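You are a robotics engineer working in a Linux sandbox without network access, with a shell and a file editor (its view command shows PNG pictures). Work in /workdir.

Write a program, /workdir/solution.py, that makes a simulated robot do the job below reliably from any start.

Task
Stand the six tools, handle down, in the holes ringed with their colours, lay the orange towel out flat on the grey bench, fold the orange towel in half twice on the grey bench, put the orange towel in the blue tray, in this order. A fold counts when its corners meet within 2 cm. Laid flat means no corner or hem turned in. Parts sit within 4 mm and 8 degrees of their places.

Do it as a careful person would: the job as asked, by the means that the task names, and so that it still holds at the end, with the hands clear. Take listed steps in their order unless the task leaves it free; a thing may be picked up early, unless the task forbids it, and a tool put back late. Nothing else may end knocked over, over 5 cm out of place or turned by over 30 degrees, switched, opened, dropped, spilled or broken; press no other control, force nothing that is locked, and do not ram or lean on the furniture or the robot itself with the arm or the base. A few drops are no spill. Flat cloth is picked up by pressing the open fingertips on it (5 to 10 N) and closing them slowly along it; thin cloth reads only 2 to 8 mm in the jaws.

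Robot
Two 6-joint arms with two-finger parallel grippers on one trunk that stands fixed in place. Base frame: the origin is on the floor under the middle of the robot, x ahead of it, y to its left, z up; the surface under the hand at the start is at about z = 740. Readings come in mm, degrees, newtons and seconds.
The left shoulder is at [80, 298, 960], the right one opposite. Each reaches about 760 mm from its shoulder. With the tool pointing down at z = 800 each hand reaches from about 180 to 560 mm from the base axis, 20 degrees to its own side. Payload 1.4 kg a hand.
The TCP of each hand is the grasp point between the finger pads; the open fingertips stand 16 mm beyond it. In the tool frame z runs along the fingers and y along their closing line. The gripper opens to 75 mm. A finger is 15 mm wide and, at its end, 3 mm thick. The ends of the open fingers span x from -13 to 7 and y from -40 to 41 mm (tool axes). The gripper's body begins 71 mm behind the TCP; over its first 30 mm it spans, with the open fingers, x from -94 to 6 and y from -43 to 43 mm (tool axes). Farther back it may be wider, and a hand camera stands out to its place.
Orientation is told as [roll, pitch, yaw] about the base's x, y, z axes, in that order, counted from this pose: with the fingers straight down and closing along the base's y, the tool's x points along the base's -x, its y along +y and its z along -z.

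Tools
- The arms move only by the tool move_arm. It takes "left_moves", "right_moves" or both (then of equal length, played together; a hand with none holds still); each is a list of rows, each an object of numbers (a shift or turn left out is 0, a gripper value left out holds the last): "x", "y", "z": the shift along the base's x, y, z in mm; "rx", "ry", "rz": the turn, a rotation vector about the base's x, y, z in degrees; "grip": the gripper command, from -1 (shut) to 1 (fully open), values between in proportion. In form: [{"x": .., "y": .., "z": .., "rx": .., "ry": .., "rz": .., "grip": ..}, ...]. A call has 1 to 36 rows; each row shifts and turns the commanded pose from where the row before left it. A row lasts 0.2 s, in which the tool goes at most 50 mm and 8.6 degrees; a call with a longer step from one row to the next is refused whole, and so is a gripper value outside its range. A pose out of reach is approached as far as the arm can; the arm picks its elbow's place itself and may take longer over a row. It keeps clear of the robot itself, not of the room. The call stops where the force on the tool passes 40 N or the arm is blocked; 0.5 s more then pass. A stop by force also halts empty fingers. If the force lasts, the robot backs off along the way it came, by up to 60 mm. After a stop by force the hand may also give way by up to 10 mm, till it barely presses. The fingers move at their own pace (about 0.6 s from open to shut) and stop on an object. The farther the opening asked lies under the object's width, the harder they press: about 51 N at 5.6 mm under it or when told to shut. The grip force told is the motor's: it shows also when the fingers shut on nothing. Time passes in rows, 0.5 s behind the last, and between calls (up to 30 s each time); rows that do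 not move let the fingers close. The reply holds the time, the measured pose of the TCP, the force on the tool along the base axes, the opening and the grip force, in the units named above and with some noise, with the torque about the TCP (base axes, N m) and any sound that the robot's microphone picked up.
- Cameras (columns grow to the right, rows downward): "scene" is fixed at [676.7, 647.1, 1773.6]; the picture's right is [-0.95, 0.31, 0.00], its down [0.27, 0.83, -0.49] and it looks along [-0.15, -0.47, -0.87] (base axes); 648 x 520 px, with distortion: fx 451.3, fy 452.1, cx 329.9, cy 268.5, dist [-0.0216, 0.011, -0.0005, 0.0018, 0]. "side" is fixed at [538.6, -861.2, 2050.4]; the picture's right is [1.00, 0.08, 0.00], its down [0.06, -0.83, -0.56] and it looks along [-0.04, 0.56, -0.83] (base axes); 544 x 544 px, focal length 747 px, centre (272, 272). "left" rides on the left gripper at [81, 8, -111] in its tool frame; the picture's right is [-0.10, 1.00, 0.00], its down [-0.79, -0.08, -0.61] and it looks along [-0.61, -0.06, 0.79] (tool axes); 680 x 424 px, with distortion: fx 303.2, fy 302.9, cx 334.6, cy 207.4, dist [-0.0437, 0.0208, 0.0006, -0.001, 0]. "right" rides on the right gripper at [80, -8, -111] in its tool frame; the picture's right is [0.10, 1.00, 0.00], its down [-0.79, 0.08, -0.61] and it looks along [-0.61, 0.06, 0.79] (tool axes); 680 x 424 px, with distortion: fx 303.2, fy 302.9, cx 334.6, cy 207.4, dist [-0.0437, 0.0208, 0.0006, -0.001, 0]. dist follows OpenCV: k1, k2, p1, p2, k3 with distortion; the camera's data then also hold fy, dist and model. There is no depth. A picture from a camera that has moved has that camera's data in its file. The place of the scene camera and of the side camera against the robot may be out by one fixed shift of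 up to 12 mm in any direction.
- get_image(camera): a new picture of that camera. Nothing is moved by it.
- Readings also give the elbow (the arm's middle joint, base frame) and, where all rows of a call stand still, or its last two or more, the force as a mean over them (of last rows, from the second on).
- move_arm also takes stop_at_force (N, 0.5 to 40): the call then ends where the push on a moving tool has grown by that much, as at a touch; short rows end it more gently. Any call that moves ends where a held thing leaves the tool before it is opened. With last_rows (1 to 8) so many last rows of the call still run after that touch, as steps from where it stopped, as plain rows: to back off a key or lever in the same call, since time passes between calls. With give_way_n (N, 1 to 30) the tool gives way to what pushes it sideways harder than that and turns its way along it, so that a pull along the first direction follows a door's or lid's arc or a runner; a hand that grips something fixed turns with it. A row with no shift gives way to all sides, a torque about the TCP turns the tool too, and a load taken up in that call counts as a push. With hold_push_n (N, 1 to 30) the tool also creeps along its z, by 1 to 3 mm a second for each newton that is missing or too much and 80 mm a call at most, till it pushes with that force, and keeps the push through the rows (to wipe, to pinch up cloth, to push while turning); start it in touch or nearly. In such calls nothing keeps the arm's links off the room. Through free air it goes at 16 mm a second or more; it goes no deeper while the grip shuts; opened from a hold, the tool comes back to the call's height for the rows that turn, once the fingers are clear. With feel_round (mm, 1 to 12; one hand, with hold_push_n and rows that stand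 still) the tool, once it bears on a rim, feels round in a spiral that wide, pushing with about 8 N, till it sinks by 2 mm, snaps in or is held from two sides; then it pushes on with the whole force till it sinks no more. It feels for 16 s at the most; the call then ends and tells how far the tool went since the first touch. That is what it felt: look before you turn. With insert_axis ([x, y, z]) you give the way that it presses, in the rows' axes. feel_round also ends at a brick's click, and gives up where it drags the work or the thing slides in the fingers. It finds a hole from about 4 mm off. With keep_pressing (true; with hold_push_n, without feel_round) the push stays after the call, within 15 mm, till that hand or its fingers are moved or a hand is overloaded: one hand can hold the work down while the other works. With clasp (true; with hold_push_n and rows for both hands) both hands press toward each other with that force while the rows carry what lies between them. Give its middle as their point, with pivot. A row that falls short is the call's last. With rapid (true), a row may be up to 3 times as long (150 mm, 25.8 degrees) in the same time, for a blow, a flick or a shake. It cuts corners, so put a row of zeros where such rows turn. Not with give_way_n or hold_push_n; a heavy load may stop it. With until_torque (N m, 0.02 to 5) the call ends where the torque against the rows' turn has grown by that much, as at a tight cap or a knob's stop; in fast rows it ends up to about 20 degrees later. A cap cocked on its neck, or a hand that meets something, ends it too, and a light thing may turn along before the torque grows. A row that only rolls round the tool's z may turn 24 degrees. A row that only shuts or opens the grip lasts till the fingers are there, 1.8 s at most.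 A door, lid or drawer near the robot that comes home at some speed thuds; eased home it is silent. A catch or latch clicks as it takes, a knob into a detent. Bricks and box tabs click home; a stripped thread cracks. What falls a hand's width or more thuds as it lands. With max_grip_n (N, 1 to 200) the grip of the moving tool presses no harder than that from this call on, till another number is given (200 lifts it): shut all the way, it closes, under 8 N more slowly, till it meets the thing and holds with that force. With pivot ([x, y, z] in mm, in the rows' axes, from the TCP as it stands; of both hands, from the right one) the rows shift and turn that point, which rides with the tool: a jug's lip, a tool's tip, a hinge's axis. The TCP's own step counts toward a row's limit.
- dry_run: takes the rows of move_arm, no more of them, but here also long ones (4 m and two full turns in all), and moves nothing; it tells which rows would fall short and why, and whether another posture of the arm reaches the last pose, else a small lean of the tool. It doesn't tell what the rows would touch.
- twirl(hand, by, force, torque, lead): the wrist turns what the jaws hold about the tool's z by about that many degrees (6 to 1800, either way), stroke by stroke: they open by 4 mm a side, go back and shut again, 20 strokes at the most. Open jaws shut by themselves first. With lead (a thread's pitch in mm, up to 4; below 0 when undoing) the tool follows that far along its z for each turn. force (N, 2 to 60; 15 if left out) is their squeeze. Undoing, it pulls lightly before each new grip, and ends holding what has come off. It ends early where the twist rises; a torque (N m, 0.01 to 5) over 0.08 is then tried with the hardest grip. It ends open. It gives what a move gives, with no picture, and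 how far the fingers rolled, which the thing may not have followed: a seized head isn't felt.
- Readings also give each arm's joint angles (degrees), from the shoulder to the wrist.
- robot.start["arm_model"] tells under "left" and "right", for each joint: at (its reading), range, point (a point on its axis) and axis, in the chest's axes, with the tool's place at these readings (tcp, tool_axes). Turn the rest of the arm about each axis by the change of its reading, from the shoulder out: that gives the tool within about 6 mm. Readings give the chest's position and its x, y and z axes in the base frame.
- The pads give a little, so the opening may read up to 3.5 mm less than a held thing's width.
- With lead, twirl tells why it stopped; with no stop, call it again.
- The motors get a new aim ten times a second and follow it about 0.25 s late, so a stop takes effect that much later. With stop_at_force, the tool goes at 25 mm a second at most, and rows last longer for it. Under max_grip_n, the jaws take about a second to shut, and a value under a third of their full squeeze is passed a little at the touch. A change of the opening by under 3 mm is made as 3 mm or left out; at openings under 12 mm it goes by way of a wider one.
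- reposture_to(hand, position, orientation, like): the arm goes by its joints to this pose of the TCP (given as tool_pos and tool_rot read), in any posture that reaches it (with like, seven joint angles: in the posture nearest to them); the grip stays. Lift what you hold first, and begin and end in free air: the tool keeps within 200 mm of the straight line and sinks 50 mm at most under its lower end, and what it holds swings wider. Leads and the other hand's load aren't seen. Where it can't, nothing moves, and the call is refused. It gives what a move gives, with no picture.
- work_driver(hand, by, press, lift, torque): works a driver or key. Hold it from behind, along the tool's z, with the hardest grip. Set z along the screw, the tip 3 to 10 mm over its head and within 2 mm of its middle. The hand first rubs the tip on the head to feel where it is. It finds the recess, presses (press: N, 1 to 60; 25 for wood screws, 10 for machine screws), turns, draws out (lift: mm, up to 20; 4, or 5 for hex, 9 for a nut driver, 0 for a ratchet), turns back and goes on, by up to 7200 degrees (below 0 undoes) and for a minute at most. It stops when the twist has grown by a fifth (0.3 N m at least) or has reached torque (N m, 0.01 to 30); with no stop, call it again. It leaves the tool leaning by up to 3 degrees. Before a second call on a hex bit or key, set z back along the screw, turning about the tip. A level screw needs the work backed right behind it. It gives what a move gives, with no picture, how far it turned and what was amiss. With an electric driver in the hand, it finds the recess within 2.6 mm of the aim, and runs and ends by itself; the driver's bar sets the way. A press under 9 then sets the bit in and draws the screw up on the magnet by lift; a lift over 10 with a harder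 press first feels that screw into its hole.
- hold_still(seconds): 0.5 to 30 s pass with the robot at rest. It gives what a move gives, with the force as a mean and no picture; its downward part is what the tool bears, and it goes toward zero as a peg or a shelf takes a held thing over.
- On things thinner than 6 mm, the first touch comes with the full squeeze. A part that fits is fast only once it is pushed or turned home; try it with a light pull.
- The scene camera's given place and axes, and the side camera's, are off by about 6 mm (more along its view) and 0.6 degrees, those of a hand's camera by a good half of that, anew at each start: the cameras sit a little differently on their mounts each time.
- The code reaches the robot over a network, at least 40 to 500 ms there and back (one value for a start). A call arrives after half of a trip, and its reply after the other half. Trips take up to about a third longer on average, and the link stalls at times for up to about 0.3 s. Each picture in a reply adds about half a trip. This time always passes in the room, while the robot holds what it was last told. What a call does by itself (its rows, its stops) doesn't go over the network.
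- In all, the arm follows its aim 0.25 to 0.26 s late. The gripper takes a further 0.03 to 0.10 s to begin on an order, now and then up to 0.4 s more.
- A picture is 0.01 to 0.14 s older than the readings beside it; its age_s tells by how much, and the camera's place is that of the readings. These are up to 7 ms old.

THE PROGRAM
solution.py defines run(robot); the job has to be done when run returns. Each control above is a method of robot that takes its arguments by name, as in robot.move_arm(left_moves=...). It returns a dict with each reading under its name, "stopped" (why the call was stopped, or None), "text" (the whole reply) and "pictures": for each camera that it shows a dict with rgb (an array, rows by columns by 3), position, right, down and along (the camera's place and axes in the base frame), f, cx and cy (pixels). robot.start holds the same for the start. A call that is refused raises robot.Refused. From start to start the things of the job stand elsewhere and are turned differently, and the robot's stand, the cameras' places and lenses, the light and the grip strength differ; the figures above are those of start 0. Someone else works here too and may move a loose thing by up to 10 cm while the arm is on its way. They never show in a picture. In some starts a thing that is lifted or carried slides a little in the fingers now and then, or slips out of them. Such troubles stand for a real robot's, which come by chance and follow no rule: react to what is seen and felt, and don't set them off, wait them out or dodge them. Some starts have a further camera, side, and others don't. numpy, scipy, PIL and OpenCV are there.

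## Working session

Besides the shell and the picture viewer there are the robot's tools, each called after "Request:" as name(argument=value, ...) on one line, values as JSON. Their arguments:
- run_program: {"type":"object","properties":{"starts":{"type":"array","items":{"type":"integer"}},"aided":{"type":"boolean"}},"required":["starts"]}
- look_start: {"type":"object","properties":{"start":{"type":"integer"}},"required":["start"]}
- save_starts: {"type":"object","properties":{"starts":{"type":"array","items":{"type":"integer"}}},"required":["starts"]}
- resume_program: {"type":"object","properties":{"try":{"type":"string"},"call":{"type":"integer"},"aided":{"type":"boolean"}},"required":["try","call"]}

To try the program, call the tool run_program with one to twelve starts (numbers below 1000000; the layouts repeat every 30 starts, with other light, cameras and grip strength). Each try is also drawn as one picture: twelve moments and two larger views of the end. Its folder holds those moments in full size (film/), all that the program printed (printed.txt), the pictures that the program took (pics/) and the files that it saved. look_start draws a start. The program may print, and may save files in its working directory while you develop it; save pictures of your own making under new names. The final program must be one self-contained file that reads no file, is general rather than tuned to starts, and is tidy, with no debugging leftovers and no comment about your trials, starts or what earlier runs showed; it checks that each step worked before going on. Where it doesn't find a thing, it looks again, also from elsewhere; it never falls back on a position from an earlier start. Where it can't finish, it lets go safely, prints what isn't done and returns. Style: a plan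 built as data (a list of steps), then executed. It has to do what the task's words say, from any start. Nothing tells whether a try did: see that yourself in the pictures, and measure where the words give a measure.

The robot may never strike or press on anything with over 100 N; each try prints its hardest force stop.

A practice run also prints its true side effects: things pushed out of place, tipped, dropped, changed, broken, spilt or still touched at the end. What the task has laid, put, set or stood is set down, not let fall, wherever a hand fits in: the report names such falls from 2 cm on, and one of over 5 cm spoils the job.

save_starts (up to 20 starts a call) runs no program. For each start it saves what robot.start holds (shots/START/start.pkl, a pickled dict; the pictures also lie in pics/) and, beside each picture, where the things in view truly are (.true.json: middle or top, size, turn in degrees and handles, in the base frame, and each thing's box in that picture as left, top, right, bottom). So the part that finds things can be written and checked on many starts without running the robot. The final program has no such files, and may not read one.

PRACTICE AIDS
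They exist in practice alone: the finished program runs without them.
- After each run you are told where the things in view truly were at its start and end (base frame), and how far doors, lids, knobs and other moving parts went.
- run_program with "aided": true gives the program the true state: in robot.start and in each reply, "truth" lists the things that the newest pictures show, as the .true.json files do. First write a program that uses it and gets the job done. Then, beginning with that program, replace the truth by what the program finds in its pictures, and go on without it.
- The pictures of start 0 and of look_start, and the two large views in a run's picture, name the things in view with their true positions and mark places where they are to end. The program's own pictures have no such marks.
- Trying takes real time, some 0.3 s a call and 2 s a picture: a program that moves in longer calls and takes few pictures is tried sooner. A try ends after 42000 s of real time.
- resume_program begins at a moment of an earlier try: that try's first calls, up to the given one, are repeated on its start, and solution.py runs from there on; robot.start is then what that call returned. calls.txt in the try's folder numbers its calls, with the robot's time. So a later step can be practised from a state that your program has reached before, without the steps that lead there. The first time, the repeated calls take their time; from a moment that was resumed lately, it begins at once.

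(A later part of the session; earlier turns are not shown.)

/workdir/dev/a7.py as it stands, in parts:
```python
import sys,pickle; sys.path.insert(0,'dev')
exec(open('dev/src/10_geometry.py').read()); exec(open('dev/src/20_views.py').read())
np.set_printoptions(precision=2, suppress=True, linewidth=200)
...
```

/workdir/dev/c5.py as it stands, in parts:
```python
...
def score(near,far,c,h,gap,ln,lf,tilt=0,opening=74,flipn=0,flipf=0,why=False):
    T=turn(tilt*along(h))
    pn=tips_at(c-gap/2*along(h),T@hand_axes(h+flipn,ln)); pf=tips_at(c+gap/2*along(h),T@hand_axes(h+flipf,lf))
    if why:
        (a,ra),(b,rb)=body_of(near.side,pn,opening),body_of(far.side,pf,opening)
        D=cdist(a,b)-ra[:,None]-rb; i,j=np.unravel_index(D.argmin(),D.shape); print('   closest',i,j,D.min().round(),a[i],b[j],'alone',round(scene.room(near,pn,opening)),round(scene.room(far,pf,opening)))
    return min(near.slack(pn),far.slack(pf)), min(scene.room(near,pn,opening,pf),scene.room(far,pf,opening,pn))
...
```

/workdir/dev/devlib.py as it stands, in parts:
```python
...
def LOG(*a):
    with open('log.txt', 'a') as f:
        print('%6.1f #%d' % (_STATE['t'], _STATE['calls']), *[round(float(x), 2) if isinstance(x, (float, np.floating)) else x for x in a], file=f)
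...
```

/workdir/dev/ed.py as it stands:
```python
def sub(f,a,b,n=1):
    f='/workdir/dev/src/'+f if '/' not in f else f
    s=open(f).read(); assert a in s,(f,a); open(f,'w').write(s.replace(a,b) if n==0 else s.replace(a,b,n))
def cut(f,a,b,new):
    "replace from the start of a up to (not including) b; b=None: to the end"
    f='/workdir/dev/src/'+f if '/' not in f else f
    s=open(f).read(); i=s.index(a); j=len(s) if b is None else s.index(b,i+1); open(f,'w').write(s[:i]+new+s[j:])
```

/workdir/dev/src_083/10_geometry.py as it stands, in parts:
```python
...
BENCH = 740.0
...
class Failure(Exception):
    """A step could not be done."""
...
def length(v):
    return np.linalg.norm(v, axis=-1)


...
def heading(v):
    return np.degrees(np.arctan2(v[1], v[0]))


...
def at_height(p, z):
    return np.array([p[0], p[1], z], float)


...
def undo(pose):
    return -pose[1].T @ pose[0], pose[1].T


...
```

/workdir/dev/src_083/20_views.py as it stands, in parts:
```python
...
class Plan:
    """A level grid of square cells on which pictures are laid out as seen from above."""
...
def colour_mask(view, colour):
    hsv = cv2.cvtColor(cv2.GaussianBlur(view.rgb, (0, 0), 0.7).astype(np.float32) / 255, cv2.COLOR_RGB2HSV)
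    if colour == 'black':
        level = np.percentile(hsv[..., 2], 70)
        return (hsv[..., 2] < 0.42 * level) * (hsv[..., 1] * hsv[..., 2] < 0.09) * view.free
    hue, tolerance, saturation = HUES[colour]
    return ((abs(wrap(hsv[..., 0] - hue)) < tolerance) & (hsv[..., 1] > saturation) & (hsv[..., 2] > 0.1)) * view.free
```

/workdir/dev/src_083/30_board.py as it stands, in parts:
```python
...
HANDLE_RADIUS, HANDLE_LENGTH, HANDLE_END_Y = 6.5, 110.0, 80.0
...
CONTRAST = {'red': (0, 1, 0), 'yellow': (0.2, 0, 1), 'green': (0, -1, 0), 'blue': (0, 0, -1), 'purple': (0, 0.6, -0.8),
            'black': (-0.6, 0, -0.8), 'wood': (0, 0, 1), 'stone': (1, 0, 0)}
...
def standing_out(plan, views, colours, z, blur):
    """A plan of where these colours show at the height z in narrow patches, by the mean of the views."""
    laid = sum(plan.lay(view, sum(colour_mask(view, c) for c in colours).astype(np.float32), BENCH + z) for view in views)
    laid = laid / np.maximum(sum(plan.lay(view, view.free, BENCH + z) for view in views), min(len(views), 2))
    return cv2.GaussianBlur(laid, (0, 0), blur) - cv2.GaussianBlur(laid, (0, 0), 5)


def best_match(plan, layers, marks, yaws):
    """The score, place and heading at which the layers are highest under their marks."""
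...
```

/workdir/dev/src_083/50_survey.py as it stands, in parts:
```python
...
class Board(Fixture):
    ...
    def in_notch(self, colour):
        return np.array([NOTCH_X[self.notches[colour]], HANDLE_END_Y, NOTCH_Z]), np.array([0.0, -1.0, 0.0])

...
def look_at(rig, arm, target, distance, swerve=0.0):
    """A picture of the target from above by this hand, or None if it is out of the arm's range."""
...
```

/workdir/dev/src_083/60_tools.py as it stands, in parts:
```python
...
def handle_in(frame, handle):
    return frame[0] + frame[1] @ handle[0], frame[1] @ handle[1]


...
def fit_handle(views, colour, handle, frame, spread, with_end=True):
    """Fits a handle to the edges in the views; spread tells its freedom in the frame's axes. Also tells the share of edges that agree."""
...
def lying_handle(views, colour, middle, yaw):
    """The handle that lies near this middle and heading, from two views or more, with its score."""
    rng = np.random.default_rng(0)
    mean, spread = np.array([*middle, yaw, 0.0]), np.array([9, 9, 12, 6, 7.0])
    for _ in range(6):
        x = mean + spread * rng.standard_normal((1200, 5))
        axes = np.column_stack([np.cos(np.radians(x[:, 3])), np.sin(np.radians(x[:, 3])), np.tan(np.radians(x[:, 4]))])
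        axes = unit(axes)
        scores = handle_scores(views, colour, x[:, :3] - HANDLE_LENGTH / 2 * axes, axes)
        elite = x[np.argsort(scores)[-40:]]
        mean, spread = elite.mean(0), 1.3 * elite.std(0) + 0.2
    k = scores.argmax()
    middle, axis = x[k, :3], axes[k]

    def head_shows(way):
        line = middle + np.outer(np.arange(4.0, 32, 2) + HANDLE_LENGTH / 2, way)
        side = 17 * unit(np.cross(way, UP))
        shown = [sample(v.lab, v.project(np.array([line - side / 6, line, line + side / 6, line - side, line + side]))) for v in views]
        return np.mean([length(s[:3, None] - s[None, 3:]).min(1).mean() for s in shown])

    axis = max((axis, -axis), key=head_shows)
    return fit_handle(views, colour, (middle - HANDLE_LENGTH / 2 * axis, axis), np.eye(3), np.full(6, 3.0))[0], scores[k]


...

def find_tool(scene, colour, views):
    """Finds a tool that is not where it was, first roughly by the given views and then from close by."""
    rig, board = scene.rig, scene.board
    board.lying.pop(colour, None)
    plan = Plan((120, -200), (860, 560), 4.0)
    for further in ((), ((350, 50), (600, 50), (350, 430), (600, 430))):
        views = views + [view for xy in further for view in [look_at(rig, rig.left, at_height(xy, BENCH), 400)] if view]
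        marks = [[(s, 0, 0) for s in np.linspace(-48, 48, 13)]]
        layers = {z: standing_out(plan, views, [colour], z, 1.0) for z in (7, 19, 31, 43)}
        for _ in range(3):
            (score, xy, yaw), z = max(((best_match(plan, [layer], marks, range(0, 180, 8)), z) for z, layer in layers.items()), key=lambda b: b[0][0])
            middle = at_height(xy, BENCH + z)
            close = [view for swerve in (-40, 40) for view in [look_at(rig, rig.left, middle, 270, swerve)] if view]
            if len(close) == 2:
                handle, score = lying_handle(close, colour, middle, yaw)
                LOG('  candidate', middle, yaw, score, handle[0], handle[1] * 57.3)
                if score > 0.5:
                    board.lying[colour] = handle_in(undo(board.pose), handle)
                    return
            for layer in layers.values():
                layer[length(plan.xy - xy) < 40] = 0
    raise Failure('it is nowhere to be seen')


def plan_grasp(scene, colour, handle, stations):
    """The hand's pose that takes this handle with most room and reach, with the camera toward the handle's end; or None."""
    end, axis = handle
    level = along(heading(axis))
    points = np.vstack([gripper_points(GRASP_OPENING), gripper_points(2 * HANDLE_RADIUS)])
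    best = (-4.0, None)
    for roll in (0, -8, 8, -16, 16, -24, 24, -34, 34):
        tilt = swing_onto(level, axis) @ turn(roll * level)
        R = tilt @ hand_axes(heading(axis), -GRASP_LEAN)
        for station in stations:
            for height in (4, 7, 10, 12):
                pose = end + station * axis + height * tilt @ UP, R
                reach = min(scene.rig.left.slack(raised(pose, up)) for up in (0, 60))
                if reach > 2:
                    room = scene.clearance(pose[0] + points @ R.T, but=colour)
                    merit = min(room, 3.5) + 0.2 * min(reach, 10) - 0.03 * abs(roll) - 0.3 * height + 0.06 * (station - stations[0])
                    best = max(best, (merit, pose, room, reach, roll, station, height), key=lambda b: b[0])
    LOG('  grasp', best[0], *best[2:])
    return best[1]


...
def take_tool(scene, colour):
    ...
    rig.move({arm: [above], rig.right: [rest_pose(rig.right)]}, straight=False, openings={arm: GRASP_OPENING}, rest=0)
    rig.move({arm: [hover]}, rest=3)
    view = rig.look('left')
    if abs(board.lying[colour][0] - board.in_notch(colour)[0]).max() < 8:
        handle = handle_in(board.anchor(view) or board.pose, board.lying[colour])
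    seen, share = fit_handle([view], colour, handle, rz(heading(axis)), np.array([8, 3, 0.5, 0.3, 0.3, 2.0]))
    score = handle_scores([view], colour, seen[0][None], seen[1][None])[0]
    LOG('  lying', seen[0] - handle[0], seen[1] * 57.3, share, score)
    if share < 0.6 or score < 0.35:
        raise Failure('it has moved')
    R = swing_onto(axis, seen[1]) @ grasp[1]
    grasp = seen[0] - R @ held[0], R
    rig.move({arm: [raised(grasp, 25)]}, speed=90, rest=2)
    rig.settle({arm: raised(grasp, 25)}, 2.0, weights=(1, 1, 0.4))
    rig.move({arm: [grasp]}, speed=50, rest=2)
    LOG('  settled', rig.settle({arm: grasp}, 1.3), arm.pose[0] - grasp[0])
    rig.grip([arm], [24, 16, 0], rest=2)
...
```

View /workdir/dev/m.png

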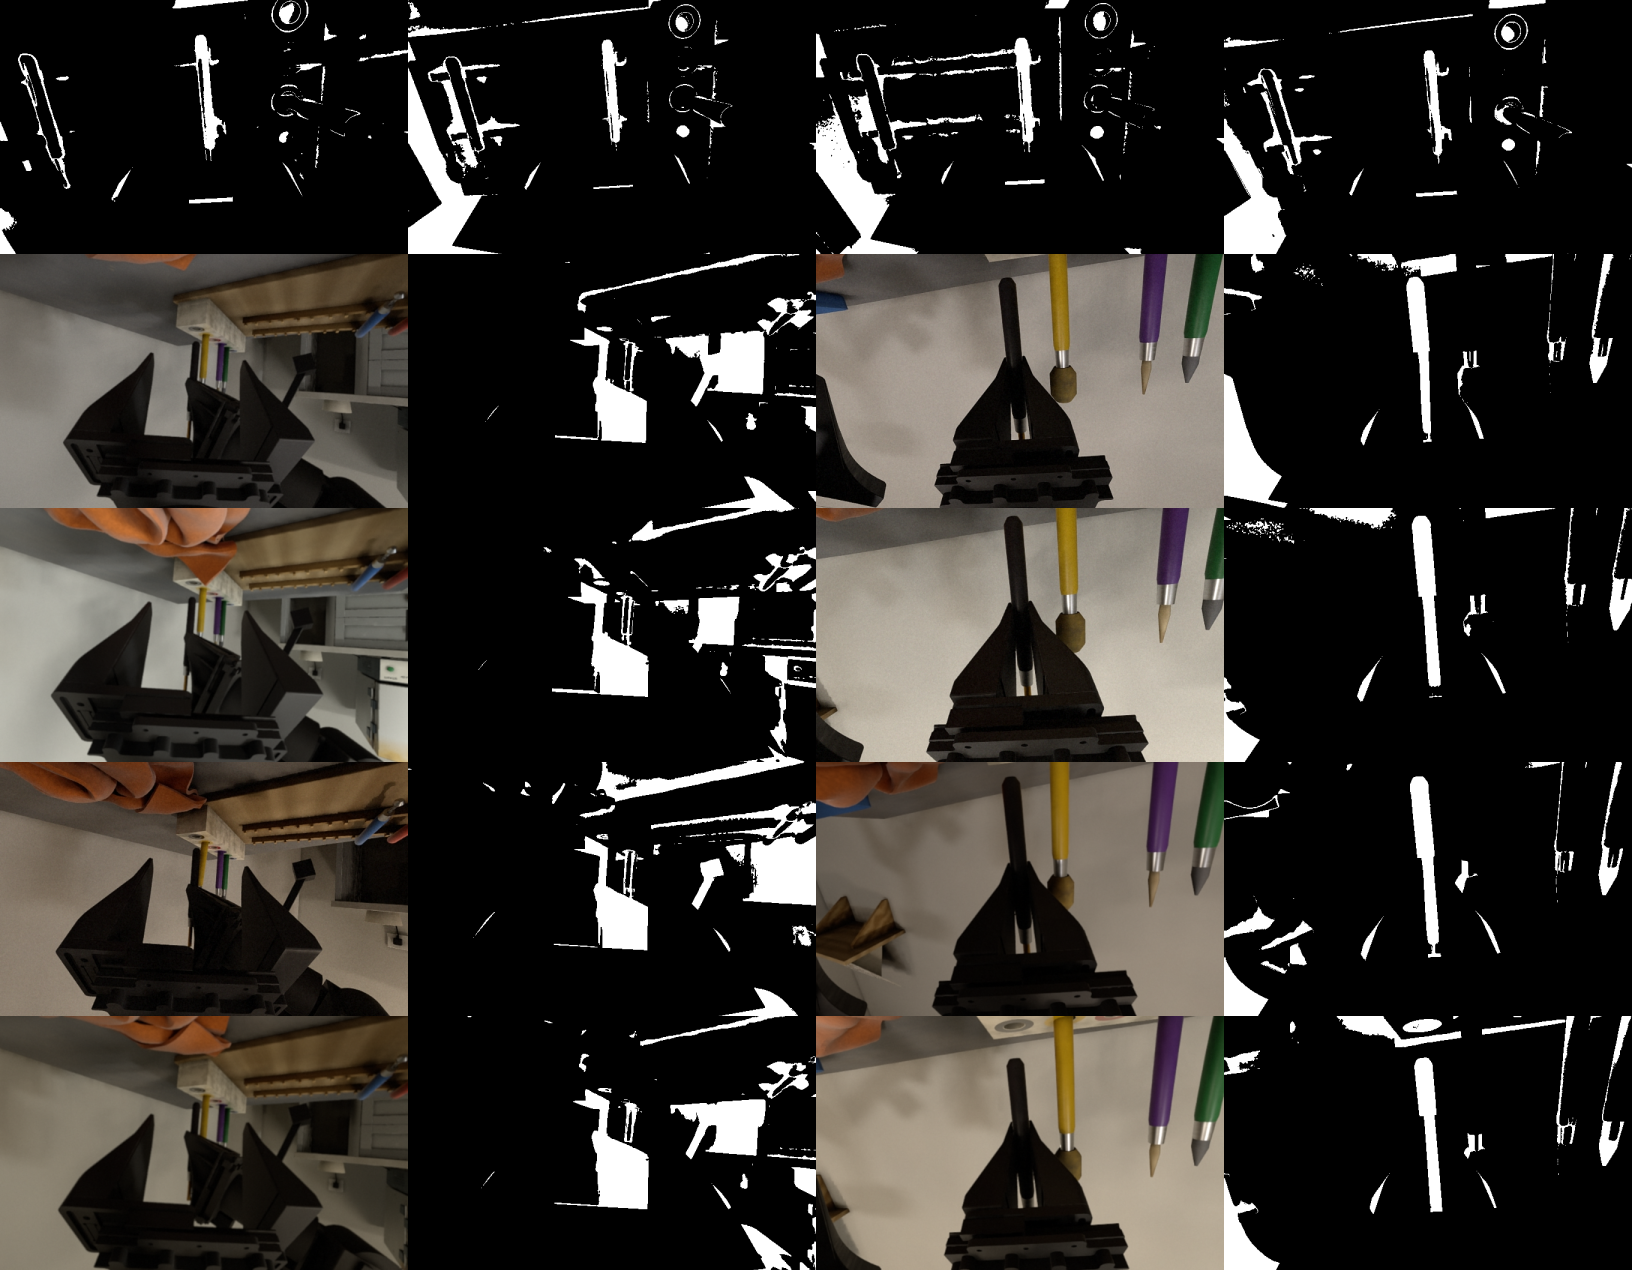

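```bash
cd /workdir/dev; cat > /tmp/e.py <<'EOF'
from ed import *
sub('src/20_views.py','''        level = np.percentile(hsv[..., 2], 70)
        return (hsv[..., 2] < 0.42 * level) * (hsv[..., 1] * hsv[..., 2] < 0.09) * view.free
''','''        dark = (hsv[..., 2] < 0.42 * np.percentile(hsv[..., 2], 70)) & (hsv[..., 1] * hsv[..., 2] < 0.09)
        blackness = cv2.GaussianBlur(view.lab @ np.float32(CONTRAST['black']), (0, 0), 0.7)
        sheen = (cv2.morphologyEx(blackness, cv2.MORPH_TOPHAT, np.ones((31, 31))) > 9) & (hsv[..., 1] < 0.33)
        return (dark | sheen) * view.free
''')
sub('src/60_tools.py','''    return fit_handle(views, colour, (middle - HANDLE_LENGTH / 2 * axis, axis), np.eye(3), np.full(6, 3.0))[0], scores[k]
''','''    (end, axis), share = fit_handle(views, colour, (middle - HANDLE_LENGTH / 2 * axis, axis), np.eye(3), np.full(6, 3.0))
    LOG('  candidate', middle, yaw, scores[k], share, end, axis * 57.3)
    above_bench = min(end[2], end[2] + HANDLE_LENGTH * axis[2]) > BENCH - 4
    return (end, axis) if scores[k] > 0.45 and share > 0.55 and above_bench else None
''')
sub('src/60_tools.py','from two views or more, with its score."""','from two views or more; or None."""')
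cut('src/60_tools.py','def find_tool(','def plan_grasp(','''def likely_places(scene, colour, views):
    """Middles and headings at which a tool may lie: in its notch, where the views show its colour, and where further views do."""
    end, axis = handle_in(scene.board.pose, scene.board.in_notch(colour))
    yield end + HANDLE_LENGTH / 2 * axis, heading(axis)
    plan, marks = Plan((120, -200), (860, 560), 4.0), [[(s, 0, 0) for s in np.linspace(-48, 48, 13)]]
    for further in ((), ((350, 50), (600, 50), (350, 430), (600, 430))):
        views = views + [view for xy in further for view in [look_at(scene.rig, scene.rig.left, at_height(xy, BENCH), 400)] if view]
        layers = {z: standing_out(plan, views, [colour], z, 1.0) for z in (7, 19, 31, 43)}
        for _ in range(3):
            (_, xy, yaw), z = max(((best_match(plan, [layer], marks, range(0, 180, 8)), z) for z, layer in layers.items()), key=lambda b: b[0][0])
            yield at_height(xy, BENCH + z), yaw
            for layer in layers.values():
                layer[length(plan.xy - xy) < 40] = 0


def find_tool(scene, colour, views):
    """Finds a tool that is not where it was, by looking at the likely places from close by."""
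    rig, board = scene.rig, scene.board
    board.lying.pop(colour, None)
    for middle, yaw in likely_places(scene, colour, views):
        close = [view for swerve in (-40, 40) for view in [look_at(rig, rig.left, middle, 270, swerve)] if view]
        handle = len(close) == 2 and lying_handle(close, colour, middle, yaw)
        if handle:
            board.lying[colour] = handle_in(undo(board.pose), handle)
            return
    raise Failure('it is nowhere to be seen')


''')
sub('src/60_tools.py','if share < 0.6 or score < 0.35:','if share < 0.5 or score < 0.25:')
EOF
PYTHONPATH=. python3 /tmp/e.py; cd /workdir; cat dev/ed.py; python3 dev/v.py 083 123 125 128 138
```

```text
def sub(f,a,b,n=1):
    f='/workdir/dev/src/'+f if '/' not in f else f
    s=open(f).read(); assert a in s,(f,a); open(f,'w').write(s.replace(a,b) if n==0 else s.replace(a,b,n))
def cut(f,a,b,new):
    "replace from the start of a up to (not including) b; b=None: to the end"
    f='/workdir/dev/src/'+f if '/' not in f else f
    s=open(f).read(); i=s.index(a); j=len(s) if b is None else s.index(b,i+1); open(f,'w').write(s[:i]+new+s[j:])
123: tray |0.3 R2:12/f0.08/w3.1 trail398 L0:25/f0.15/w3.3 S470>464 flaps L3:13/f0.15/w4.4 A2(79,38 w293 z12 77%) |0.77 L0:4/f0.08/w4.6 R1:9/f0.08/w3.7 T3(421,401 w293 z8 95%) |0.98 |1.0 <DONE #317 t568 1.0 755.0 [292. 506. 413. 408. 503. 294.]>
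    pinch/w4.2,4.4 <DONE #341 t609 0.52 759.0 [292. 301.   7.   9. 286. 295.]>
    <DONE #357 t641 0.52 757.0 [293. 300.   6.   7. 287. 294.]>
    pinch/w11.2,7.0 <NOT #382 t679 0.27 773.0 [ 5. 28.  7. 31. 12. 22.]>
    |0.27 pinch/w7.3 trail160 L3:5/f0.04/w4.2 S285>253 trail325 R1:23/f0.08/w7.9 S380>378 S470>452 flaps L0:12/f0.09/w4.4 A2(63,95 w290 z18 69%) |0.72 L3:6/f0.04/w4.6 R2:8/f0.09/w3.3 T3(410,426 w296 z8 96%) |0.98 <DONE #509 t942 1.0 755.0 [293. 490. 397. 404. 502. 292.]>
    pinch/w3.1,4.0 <DONE #533 t983 0.52 758.0 [294. 277.   7.  17. 299. 282.]>
    <DONE #548 t1014 0.52 758.0 [297. 280.   6.  17. 301. 284.]>
    pinch/w12.1,6.6 <DONE #573 t1054 0.26 784.0 [ 4. 12. 10. 14. 12.  2.]>
    pinch/w7.9 <DONE #594 t1100 0.26 778.0 [ 6. 16. 11. 16. 13.  8.]>
125: tray |0.28 R2:13/f0.06/w3.5 trail421 L0:15/f0.10/w0.0 !missed!
    L0:18/f0.14/w3.8 S470>463 flaps !the right hand cannot get at the towel!
    |0.42 !the right hand cannot get at the towel!
    R1:70/f0.80/w4.5 trail272 L0:63/f0.14/w4.8 S380>374 S470>424 flaps L3:62/f0.33/w7.4 A2(93,118 w295 z3 63%) |0.64 L0:9/f0.07/w3.8 R1:13/f0.25/w3.8 T3(421,416 w297 z3 98%) <DONE #378 t688 1.0 750.0 [284. 510. 410. 411. 496. 297.]>
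    pinch/w4.5,6.7 <NOT #402 t730 0.53 763.0 [292. 293.   5.  11. 296. 297.]>
    |0.53 pinch/w6.4 trail271 L3:20/f0.25/w3.2 S380>376 S470>456 flaps L0:40/f0.80/w3.2 A2(76,83 w275 z32 67%) |0.68 L3:8/f0.06/w4.5 R2:11/f0.16/w5.1 T3(386,393 w298 z4 88%) tray |0.91 <DONE #518 t962 0.98 756.0 [295. 507. 397. 411. 492. 292.]>
    pinch/w3.8,3.8 <DONE #544 t1005 0.52 763.0 [293. 278.  13.  16. 296. 281.]>
    <DONE #560 t1038 0.51 760.0 [294. 282.  13.  13. 298. 286.]>
    pinch/w12.5,9.0 <DONE #584 t1076 0.28 780.0 [14. 12. 13. 14. 26. 24.]>
    pinch/w6.1 <NOT #605 t1117 0.32 798.0 [262. 271. 260.  11.  29.  25.]>
128: tray |0.29 R2:8/f0.09/w4.8 trail411 L0:6/f0.05/w3.9 S470>461 flaps L3:11/f0.12/w5.1 A2(82,43 w296 z9 76%) |0.76 L0:5/f0.05/w3.6 R1:8/f0.10/w4.2 T3(379,390 w292 z12 88%) |0.9 |0.99 <DONE #342 t612 1.0 753.0 [289. 504. 411. 409. 502. 294.]>
    pinch/w4.2,6.3 <NOT #367 t654 0.52 759.0 [292. 301.   7.   9. 285. 294.]>
    |0.52 pinch/w4.5 trail284 L3:71/f0.18/w6.3 S380>372 S470>407 flaps L0:17/f0.19/w3.9 A2(89,117 w266 z43 62%) |0.64 L3:2/f0.06/w4.2 !the right hand cannot get at the towel!
    |0.61 L3:75/f0.32/w5.1 R2:4/f0.18/w5.1 A2(246,208 w291 z14 46%) tray |0.48 R2:9/f0.24/w4.2 trail340 L0:4/f0.11/w2.4 S380>375 S470>460 flaps R1:71/f0.27/w4.2 A2(79,52 w293 z11 69%) |0.73 !it does not come to lie flat! <NOT #548 t1047 0.73 790.0 [284. 413. 278. 325. 420. 293.]>
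138: tray |0.3 R2:19/f0.18/w4.6 trail384 L0:19/f0.13/w4.4 S470>464 flaps R1:79/f0.10/w4.6 REPLY {'stopped': 'stopped in row 9 (left hand): the held thing left the to !the towel is not in the left hand!
    |0.36 R2:10/f0.33/w4.2 trail349 L0:10/f0.12/w3.2 S470>455 flaps R1:11/f0.11/w4.6 A2(91,62 w291 z16 73%) |0.74 L3:11/f0.14/w4.4 R2:9/f0.08/w3.6 T3(397,408 w295 z3 94%) |0.96 |1.0 <DONE #404 t684 1.0 753.0 [295. 508. 411. 410. 502. 291.]>
    pinch/w4.4,4.9 <DONE #428 t721 0.52 760.0 [296. 278.  11.  20. 308. 289.]>
    <DONE #444 t752 0.52 758.0 [297. 279.  12.  19. 309. 291.]>
    pinch/w12.0,4.8 <NOT #468 t788 0.28 781.0 [10. 14. 13. 23. 23. 11.]>
    |0.28 pinch/w4.6 trail247 L3:10/f0.19/w4.0 S380>377 S470>440 flaps R2:16/f0.10/w4.4 A2(74,63 w295 z17 72%) |0.73 L0:6/f0.09/w3.6 R1:8/f0.17/w4.9 T3(418,390 w287 z7 93%) |0.95 |0.98 <DONE #583 t1005 1.0 756.0 [290. 505. 410. 401. 494. 294.]>
    pinch/w6.3,2.7 <DONE #607 t1042 0.52 756.0 [283. 301.   7.  18. 276. 294.]>
    <DONE #623 t1074 0.52 755.0 [288. 303.   5.  15. 283. 298.]>
    pinch/w11.6,7.4 <DONE #648 t1109 0.27 778.0 [18.  4.  7. 16. 25. 10.]>
    pinch/w7.4 <NOT #670 t1154 0.32 794.0 [ 11.   3. 227.  14. 235. 226.]>
```

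```bash
cd /workdir; cat dev/src/65_reach.py dev/src/68_finding.py
```

```text
# ---------------------------------------------------------------- choosing poses and ways that are clear

ROOM_WANTED, SLACK_WANTED = 9.0, 7.0


def tips_at(point, R):
    """The pose in which the ends of the fingers are at this point, with their lowest corner at its height."""
    return point - 16 * R[:, 2] + 7 * abs(R[2, 0]) * UP, R


def tips_of(pose):
    return pose[0] - tips_at(np.zeros(3), pose[1])[0]


def yaw_of(R):
    """The heading that the hand has once it is set upright."""
    return wrap(heading((swing_onto(R[:, 2], -UP) @ R)[:, 1]) - 90)


def cheapest(scene, arm, options, opening, other, lifts=(0,), but=None):
    """The cost and pose of the best of the options (cost, pose); want of reach or room, at each of the lifts, adds to the cost."""
    best = (np.inf, None)
    for cost, pose in sorted(options, key=lambda option: option[0]):
        if cost >= best[0]:
            break
        cost += 10 * max(SLACK_WANTED - min(arm.slack(raised(pose, lift)) for lift in lifts), 0) ** 1.5 + 6 * max(abs(arm.joints_for(pose)[4]) - 55, 0)
        if cost < best[0]:
            cost += 6 * max(ROOM_WANTED - min(scene.room(arm, raised(pose, lift), opening, other, but) for lift in lifts), 0) ** 1.5
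            best = min(best, (cost, pose), key=lambda b: b[0])
    return best


def nearest_pose(scene, arm, point, R, opening, other=None, last=None):
    """The cost and pose with the fingertips at the point that is turned least from R, and from the last one, yet in reach and clear."""
    out, options = heading(point - arm_base(arm.side)), []
    for lean in range(-16, 90, 8):
        for roll in (0, -15, 15, -30, 30):
            tilt = turn(roll * along(out)) @ turn(-lean * along(out + 90))
            for swerve in range(-90, 91, 15):
                axes = tilt @ rz(swerve) @ R
                change = 0 if last is None else np.degrees(np.arccos(np.clip((np.trace(axes @ last.T) - 1) / 2, -1, 1)))
                options.append((abs(swerve) + 0.5 * abs(lean) + 0.8 * abs(roll) + 0.3 * change, tips_at(point, axes)))
    return cheapest(scene, arm, options, opening, other)


def free_pose(scene, arm, *wish):
    cost, pose = nearest_pose(scene, arm, *wish)
    if cost > 400:
        raise Failure('the %s hand has no room or reach there' % arm.name)
    return pose


def holds_cloth(arm):
    return 1.0 < arm.width < 22


def find_way(scene, goals, openings):
    """The room to spare and the waypoints of a way that is high and wide enough to be clear."""
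    rig = scene.rig
    widths = {arm: max(arm.width, openings.get(arm, 0)) for arm in goals}
    best = (-np.inf, None)
    for height, apart in ((70, 0), (70, 50), (130, 0), (130, 60), (200, 0), (200, 100), (270, 0), (270, 140)):
        paths = {arm: [] for arm in goals}
        for arm, goal in goals.items():
            other = rig.other(arm)
            for pose, beside in ((arm.pose, other.pose), (goal, goals.get(other, other.pose))):
                tips = tips_of(pose)
                away = apart * along(heading(tips - tips_of(beside))) * (length(tips - tips_of(beside)) < 350)
                paths[arm].append(nearest_pose(scene, arm, at_height(tips + away, max(tips[2], BENCH + height)), pose[1], widths[arm])[1])
            paths[arm].append(goal)
        poses = {arm: [forward(arm.side, arm.true_joints(q)) for q in track] for arm, track in rig.tracks(paths, 160, straight=False).items()}
        rooms = [min(scene.room(arm, poses[arm][k], widths[arm], poses[rig.other(arm)][k] if len(goals) > 1 else rig.other(arm).pose) for arm in goals)
                 for k in range(len(next(iter(poses.values()))))]
        best = max(best, (min(rooms) - min(rooms[0], rooms[-1], 2 * ROOM_WANTED), paths), key=lambda b: b[0])
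        if best[0] > -3:
            break
    LOG('   travel', height, apart, best[0], min(rooms))
    return best


def travel(scene, goals, openings=None, rest=3):
    """Takes hands to their goals; if there is no clear way, empty hands first go to their rest, one after the other."""
    rig, openings = scene.rig, openings or {}
    spare, paths = find_way(scene, goals, openings)
    idle = [arm for arm in rig.arms.values() if not holds_cloth(arm)]
    while spare < -12 and idle:
        ways = {arm: find_way(scene, {arm: rest_pose(arm)}, {}) for arm in idle}
        arm = max(idle, key=lambda arm: ways[arm][0])
        idle.remove(arm)
        rig.move(ways[arm][1], straight=False, rest=2)
        spare, paths = find_way(scene, goals, openings)
    if spare < -25:
        raise Failure('there is no clear way for the arms')
    arrived = rig.move(paths, straight=False, openings=openings, rest=rest)
    if not arrived and 'held thing left' in rig.stopped:
        arrived = rig.move(find_way(scene, goals, openings)[1], straight=False, openings=openings, rest=rest)
    if not arrived or rest and any(length(arm.pose[0] - goal[0]) > 70 for arm, goal in goals.items()):
        raise Failure('an arm does not get through')


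def free_poses(scene, places, last):
    """Free poses for hands that are to be at their places at the same time; last gives both hands' poses before."""
    poses = dict(last)
    for checked in (False, True) if len(places) > 1 else (True,):
        for arm, place in places.items():
            poses[arm] = free_pose(scene, arm, *place, arm.width, poses[scene.rig.other(arm)] if checked else None, last[arm][1])
    return poses


def carry(scene, ways, speed=130.0, rest=1):
    """Takes the fingertips straight through points, each with the axes that the hand should have there."""
    rig = scene.rig
    last = {arm: arm.pose for arm in rig.arms.values()}
    ways = {arm: [(tips_of(arm.pose), arm.pose[1])] + way for arm, way in ways.items()}
    paths = {arm: [] for arm in ways}
    for k in range(1, len(next(iter(ways.values())))):
        steps = 1 + bool(speed) * int(max(max(length(way[k][0] - way[k - 1][0]) / 110, length(turn_of(way[k][1] @ way[k - 1][1].T)) / 40) for way in ways.values()))
        for share in np.arange(1, steps + 1) / steps:
            last = free_poses(scene, {arm: pose_between(way[k - 1], way[k], share) for arm, way in ways.items()}, last)
            for arm in ways:
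                paths[arm].append(last[arm])
    LOG('   carry', {arm.name[0]: ' '.join('%d/%d/%d/%d' % (yaw_of(p[1]), np.degrees(np.arccos(np.clip(-p[1][2, 2], -1, 1))), arm.slack(p), scene.room(arm, p, arm.width, paths[rig.other(arm)][k] if len(paths) > 1 else None)) for k, p in enumerate(path)) for arm, path in paths.items()})
    return rig.move(paths, speed, rest=rest)


# ---------------------------------------------------------------- finding the towel and the tray

TOWEL_LENGTH, TOWEL_WIDTH, LAYER = 408.0, 298.0, 6.0
WHOLE_BENCH = (130, -640), (900, 480)
Tip = namedtuple('Tip', 'point inward flaw')
ROUNDED, SHAPELESS = 0.8, 1.0  # the flaws of a mere end of the outline, and of a place within it
BALL = np.vstack([box_corners(-np.ones(3), np.ones(3)) * 0.66, 1.15 * np.eye(3), -1.15 * np.eye(3)])


def disc(radius):
    return cv2.getStructuringElement(cv2.MORPH_ELLIPSE, (2 * int(radius) + 1,) * 2)


def grown(mask, radius):
    return cv2.dilate(mask.astype(np.uint8), disc(radius)) > 0


def largest_patch(mask):
    count, labels, stats, _ = cv2.connectedComponentsWithStats(mask.astype(np.uint8))
    return labels == 1 + stats[1:, cv2.CC_STAT_AREA].argmax() if count > 1 else mask


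def over_area(view, low, high):
    """The pixels whose rays come down on this part of the bench."""
    height, width = view.free.shape
    ground = view.on_level(4.0 * np.stack(np.meshgrid(np.arange(width // 4), np.arange(height // 4)), -1) + 2, BENCH)[..., :2]
    inside = ((ground > low) & (ground < high)).all(-1)
    return (cv2.resize(inside.astype(np.uint8), (width, height), interpolation=cv2.INTER_NEAREST) > 0) & (view.free > 0)


def patches_like(core, amount, least, floor, alike, area):
    """The patches that reach into the area and have the least share of the core's amount of colour, against what lies around the core."""
    if core.sum() < 120:
        return np.zeros_like(core)
    full, around = np.median(amount[core]), max(np.percentile(amount[grown(core, 20) & ~grown(core, 4)], 35), floor)
    mask = (amount > around + least * (full - around)) & alike
    mask = cv2.morphologyEx(cv2.morphologyEx(mask.astype(np.uint8), cv2.MORPH_OPEN, disc(1)), cv2.MORPH_CLOSE, disc(2))
    count, labels = cv2.connectedComponents(mask)
    strong = np.bincount(labels[area & (amount > 0.7 * full)], minlength=count)
    return (strong[labels] > 25 + 0.03 * np.bincount(labels.ravel())[labels]) & (mask > 0)


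def mark_things(view):
    """Notes in the view which pixels show the towel and which the tray."""
    red, green, blue = cv2.GaussianBlur(view.rgb.astype(np.float32), (0, 0), 0.7).transpose(2, 0, 1)
    warmth, redness = (red - blue) / (red + green + blue + 15), (red - green) / (red - blue + 1e-3)
    area = over_area(view, (190, -420), (820, 330))
    core = largest_patch(~grown(~(area & (warmth > 0.27) & (red > 45) & (abs(redness - 0.66) < 0.13)), 2))
    shade = np.median(redness[core]) if core.any() else 0
    view.towel = patches_like(core, warmth, 0.36, -0.03, (redness > shade - 0.11) & (redness < shade + 0.32), area)
    area = over_area(view, WHOLE_BENCH[0], (900, 100))
    view.tray = patches_like(largest_patch(area & (warmth < -0.13) & (abs(redness - 0.45) < 0.25)), -warmth, 0.28, -0.08, abs(redness - 0.45) < 0.5, area)


def look(scene, name):
    """A view with the towel and the tray marked in it, and all but the tray that may stand before them hidden."""
    view = scene.rig.look(name)
    beside_fingers = view.free > 0
    middle, half = np.array(PLATFORM)
    parts = [box_corners((-60, y, 793), (middle[0] + half[0] + 6, y + 110, 868)) for y in range(-440, 440, 110)]
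    for arm in scene.rig.arms.values():
        centres, radii = body_of(arm.side, arm.pose, arm.width)
        balls = [centre + (radius + 8) * BALL for centre, radius in zip([arm_base(arm.side), *centres[:9]], [50, *radii[:9]])]
        parts += [np.vstack(pair) for pair in zip(balls, balls[1:])]
        if arm.name != name:
            hand = gripper_parts(arm.width) + [box_corners((-30, -10, -190), (90, 10, -125))]
            parts += [(arm.pose[0] + part[:, None] @ arm.pose[1].T + 7 * BALL).reshape(-1, 3) for part in hand]
    view.hide(parts)
    mark_things(view)
    view.hide([scene.stand.to_base(box_corners((STAND_X - 15, -100, 0), (STAND_X + 15, 100, STAND_TOP + TOOL_LENGTH - HOLE_DEPTH + 5)))])
    board = view.covered_by([scene.board.to_base(box_corners((-175, -115, 0), (175, 115, BOARD_TOP + 2))),
                             scene.board.to_base(box_corners((-174, -85, 0), (100, 85, 42))),
                             scene.stand.to_base(box_corners((STAND_X - 32, -109, 0), (STAND_X + 32, 109, STAND_TOP + 3)))])
    view.free[board & ~view.covered_by([scene.board.to_base(board_outline(5))])] = 0
    # the fingers and the board shine orange beside the towel, so only a wide patch on the board counts
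    wide = cv2.morphologyEx(view.towel.astype(np.uint8), cv2.MORPH_OPEN, disc(min(22 * view.focal[0] / length(view.pose[0] - scene.board.pose[0]), 30)))
    view.towel &= beside_fingers & (~board | (wide > 0))
    return view


def overview(scene, arms):
    """Views from the fixed cameras, and from these hands raised at their own sides."""
    middle = at_height(scene.workplace + [190, 0], BENCH)
    goals = {}
    for arm in arms:
        R = hand_axes(-62 * arm.side, 3)
        goals[arm] = middle - 500 * R @ unit([-0.54, 0, 0.84]) - R @ arm.mount()[0], R
    travel(scene, goals, dict.fromkeys(arms, FULL_OPENING), rest=4)
    return [look(scene, name) for name in [arm.name for arm in arms] + list(scene.rig.fixed)]


def rim_of(view, mask, other):
    """Pixel places on the mask's outline where nothing else stands before it."""
    contours = cv2.findContours(mask.astype(np.uint8), cv2.RETR_EXTERNAL, cv2.CHAIN_APPROX_NONE)[0]
    uv = np.vstack([np.zeros((0, 2), int)] + [contour[::2, 0] for contour in contours])
    clear = cv2.erode(((view.free > 0) & ~other).astype(np.uint8), disc(3), borderValue=0)
    return uv[clear[uv[:, 1], uv[:, 0]] > 0] + 0.5


def rectangle(middle, yaw, half):
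    """Corners, counter-clockwise from the one that is near and left at yaw 0."""
    return middle[:2] + np.array([[-1, 1], [-1, -1], [1, -1], [1, 1]]) * half @ rz(yaw)[:2, :2].T


def frame_yaw(corners):
    """The heading of a rectangle's sides, within a quarter turn of the base's x."""
    return wrap(heading(corners[2] + corners[3] - corners[0] - corners[1]), 180)


def sizes_of(corners):
    """The lengths of the near, right, far and left side."""
    return length(np.roll(corners, -1, 0) - corners)


def outside_sides(corners, points):
    """How far each point lies outside each side of a convex outline."""
    sides = unit(np.roll(corners, -1, 0) - corners)
    normals = sides[:, ::-1] * [1, -1]
    return points[..., :2] @ normals.T - (corners * normals).sum(1)


def fit_slab(rims, corners, heights, firmness):
    """Fits the four corners of a slab that lies on the bench to its rims, given as pairs of a view and pixel places.

    heights gives its height at each side, and firmness how well it keeps its shape.
    Also tells what length of each side was seen, and how much of the rims near it agrees."""
    grounds = [np.vstack([view.on_level(uv, BENCH + z)[:, :2] for view, uv in rims if len(uv)] + [np.zeros((0, 2))]) for z in (1, 31)]
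    first = corners - corners.mean(0)

    def misses(corners):
        low, high = (outside_sides(corners, ground) for ground in grounds)
        return np.minimum(low, low + (high - low) * (np.array(heights) - 1) / 30)

    def misfit(x, near, scale, guess):
        corners = x[3:].reshape(4, 2) + x[:2] + first @ rz(x[2])[:2, :2].T
        miss = misses(corners)[near].max(1) / scale
        return np.concatenate([np.sign(miss) * np.sqrt(np.log1p(miss ** 2)), (x[:3] - guess) / [25, 25, 8], x[3:] * firmness])

    x = np.concatenate([corners.mean(0), np.zeros(9)])
    guess = x[:3].copy()
    for scale in (10, 4, 2):
        near = abs(misses(corners).max(1)) < 4 * scale
        x = least_squares(misfit, x, args=(near, scale, guess), max_nfev=20).x
        corners = x[3:].reshape(4, 2) + x[:2] + first @ rz(x[2])[:2, :2].T
    miss = misses(corners)
    agree = abs(miss.max(1)) < 6
    seen = [8.0 * len(np.unique(grounds[0][agree & (miss.argmax(1) == k)] @ unit(corners[(k + 1) % 4] - corners[k]) // 8)) for k in range(4)]
    return corners, np.array(seen), agree.sum() / max((abs(miss.max(1)) < 45).sum(), 1)


def creases_in(view):
    """The pixels of the towel at which its shading changes sharply: at ridges, and at hems that lie on it."""
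    inner = cv2.erode((view.towel & (view.free > 0)).astype(np.uint8), disc(3), borderValue=0).astype(np.float32)
    level = np.log(view.rgb.astype(np.float32).sum(2) + 10)
    fine, coarse = (cv2.GaussianBlur(level * inner, (0, 0), s) / (cv2.GaussianBlur(inner, (0, 0), s) + 1e-6) for s in (1.5, 4.5))
    return abs(fine - coarse) * inner > 0.06


class Footprint:
    """Where on a level the views show a thing, and where they show that there is none of it.

    Unknown things may stand before the fixed cameras, so these count only where no hand sees the bench."""

    def __init__(self, views, masks, z):
        self.plan = plan = Plan(*WHOLE_BENCH, 2.0)
        shown, self.bare, self.creased, settled = np.zeros((4, *plan.shape), bool)
        for view, mask in sorted(zip(views, masks), key=lambda pair: pair[0].name not in SIDES):
            here = plan.lay(view, mask.astype(np.float32), z) > 0.5
            clear = plan.lay(view, view.free * ~grown(view.towel & ~mask, 2), z) > 0.99
            shown |= here
            if view.name in SIDES:
                self.creased |= plan.lay(view, creases_in(view).astype(np.float32), z) > 0.5
                self.bare |= clear & ~here
                settled |= clear
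            else:
                self.bare |= clear & ~here & ~settled
        covered = shown & ~self.bare
        self.covered = covered & largest_patch(grown(cv2.erode(covered.astype(np.uint8), disc(3)), 11))
        self.cells = plan.xy[self.covered]
        self.area = len(self.cells) * plan.cell ** 2

    def creased_within(self, corners, margin):
        """The creased area that lies more than the margin inside an outline."""
        return (outside_sides(corners, self.plan.xy[self.creased]).max(1) < -margin).sum() * self.plan.cell ** 2

    def lack_at(self, corners):
        """How far each corner lies out on the bare bench."""
        return cdist(corners, self.plan.xy[~self.bare]).min(1)

    def end_toward(self, outward, near=None):
        """The middle of the outline's end in a heading, as a tip; near restricts it to the surroundings of a point."""
        cells = self.cells if near is None else self.cells[length(self.cells - near[:2]) < 130]
        if len(cells) < 100:
            raise Failure('the towel is not in view')
        out = cells @ along(outward)[:2]
        middle = cells[out > out.max() - 14].mean(0)
        point = cells[(length(cells - middle) - 0.9 * out).argmin()]
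        return Tip(at_height(point, BENCH), heading(cells[length(cells - point) < 40].mean(0) - point), ROUNDED)

    def tip_near(self, point, within):
        return min((tip for tip in self.tips() if length(tip.point - point) < within), key=lambda tip: length(tip.point - point), default=None)

    def box(self):
        """The least rectangle about the thing, or None."""
        if len(self.cells) < 1000:
            return None
        middle, size, yaw = cv2.minAreaRect(self.cells.astype(np.float32))
        return rectangle(np.array(middle), wrap(yaw, 90), np.array(size if abs(wrap(yaw, 180)) < 45 else size[::-1]) / 2)

    def is_packet(self):
        """Whether it is the towel, folded up."""
        box = self.box()
        return box is not None and 0.84 * sizes_of(box)[:2].prod() < self.area < 0.62 * TOWEL_LENGTH * TOWEL_WIDTH

    def tips(self):
        """The outline's tips, each as its place, the heading into the cloth, and how unlike a free square corner it is."""
        plan, rim = self.plan, self.covered & grown(self.bare, 1)
        filled = self.covered + 0.5 * (~self.covered & ~self.bare)
        near, far = (cv2.filter2D(filled, -1, disc(r / plan.cell) / disc(r / plan.cell).sum()) for r in (20, 46))
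        share = np.where(rim, near + far, 9) / 2
        found = []
        while share.min() < 0.41 and len(found) < 8:
            cell = np.unravel_index(share.argmin(), share.shape)
            away = plan.xy - plan.xy[cell]
            distance = length(away)
            share[distance < 36] = 9
            tip = self.covered & (distance < 44)
            flaw = abs(near[cell] - 0.27) + abs(far[cell] - 0.26) + 0.4 * self.creased[tip].mean()
            if tip.sum() > 0.09 * (distance < 44).sum():
                found.append(Tip(at_height(plan.xy[cell], BENCH), heading(away[tip].mean(0)), flaw))
        return found


def towel_footprint(views, z=BENCH + 4):
    return Footprint(views, [view.towel for view in views], z)


def fit_towel(views, corners, heights, firmness=0.1):
    return fit_slab([(view, rim_of(view, view.towel, view.tray)) for view in views if view.name in SIDES], corners, heights, firmness)


def fit_tray(scene, views):
    """Takes the tray's place from the views if they show it; tells whether they do."""
    rims = [(view, rim_of(view, view.tray, view.towel)) for view in views]
    guesses = [(scene.tray.pose[0], scene.tray.yaw)] if scene.tray else []
    box = Footprint(views, [view.tray for view in views], BENCH + TRAY_TOP / 2).box()
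    if box is not None:
        guesses += [(box.mean(0), heading(box[3] - box[0]) + quarter) for quarter in (0, 90)]
    for middle, yaw in guesses:
        corners, seen, share = fit_slab(rims, rectangle(middle, yaw, TRAY_HALF), [TRAY_TOP] * 4, 0.6)
        LOG('   tray', ''.join(view.name[0] for view in views), corners.mean(0), heading(corners[3] - corners[0]), seen, share)
        if share > 0.65 and seen[::2].sum() > 70 and seen[1::2].sum() > 70:
            scene.tray = Tray(level_pose(corners.mean(0), frame_yaw(corners)))
            return True
    return False
```

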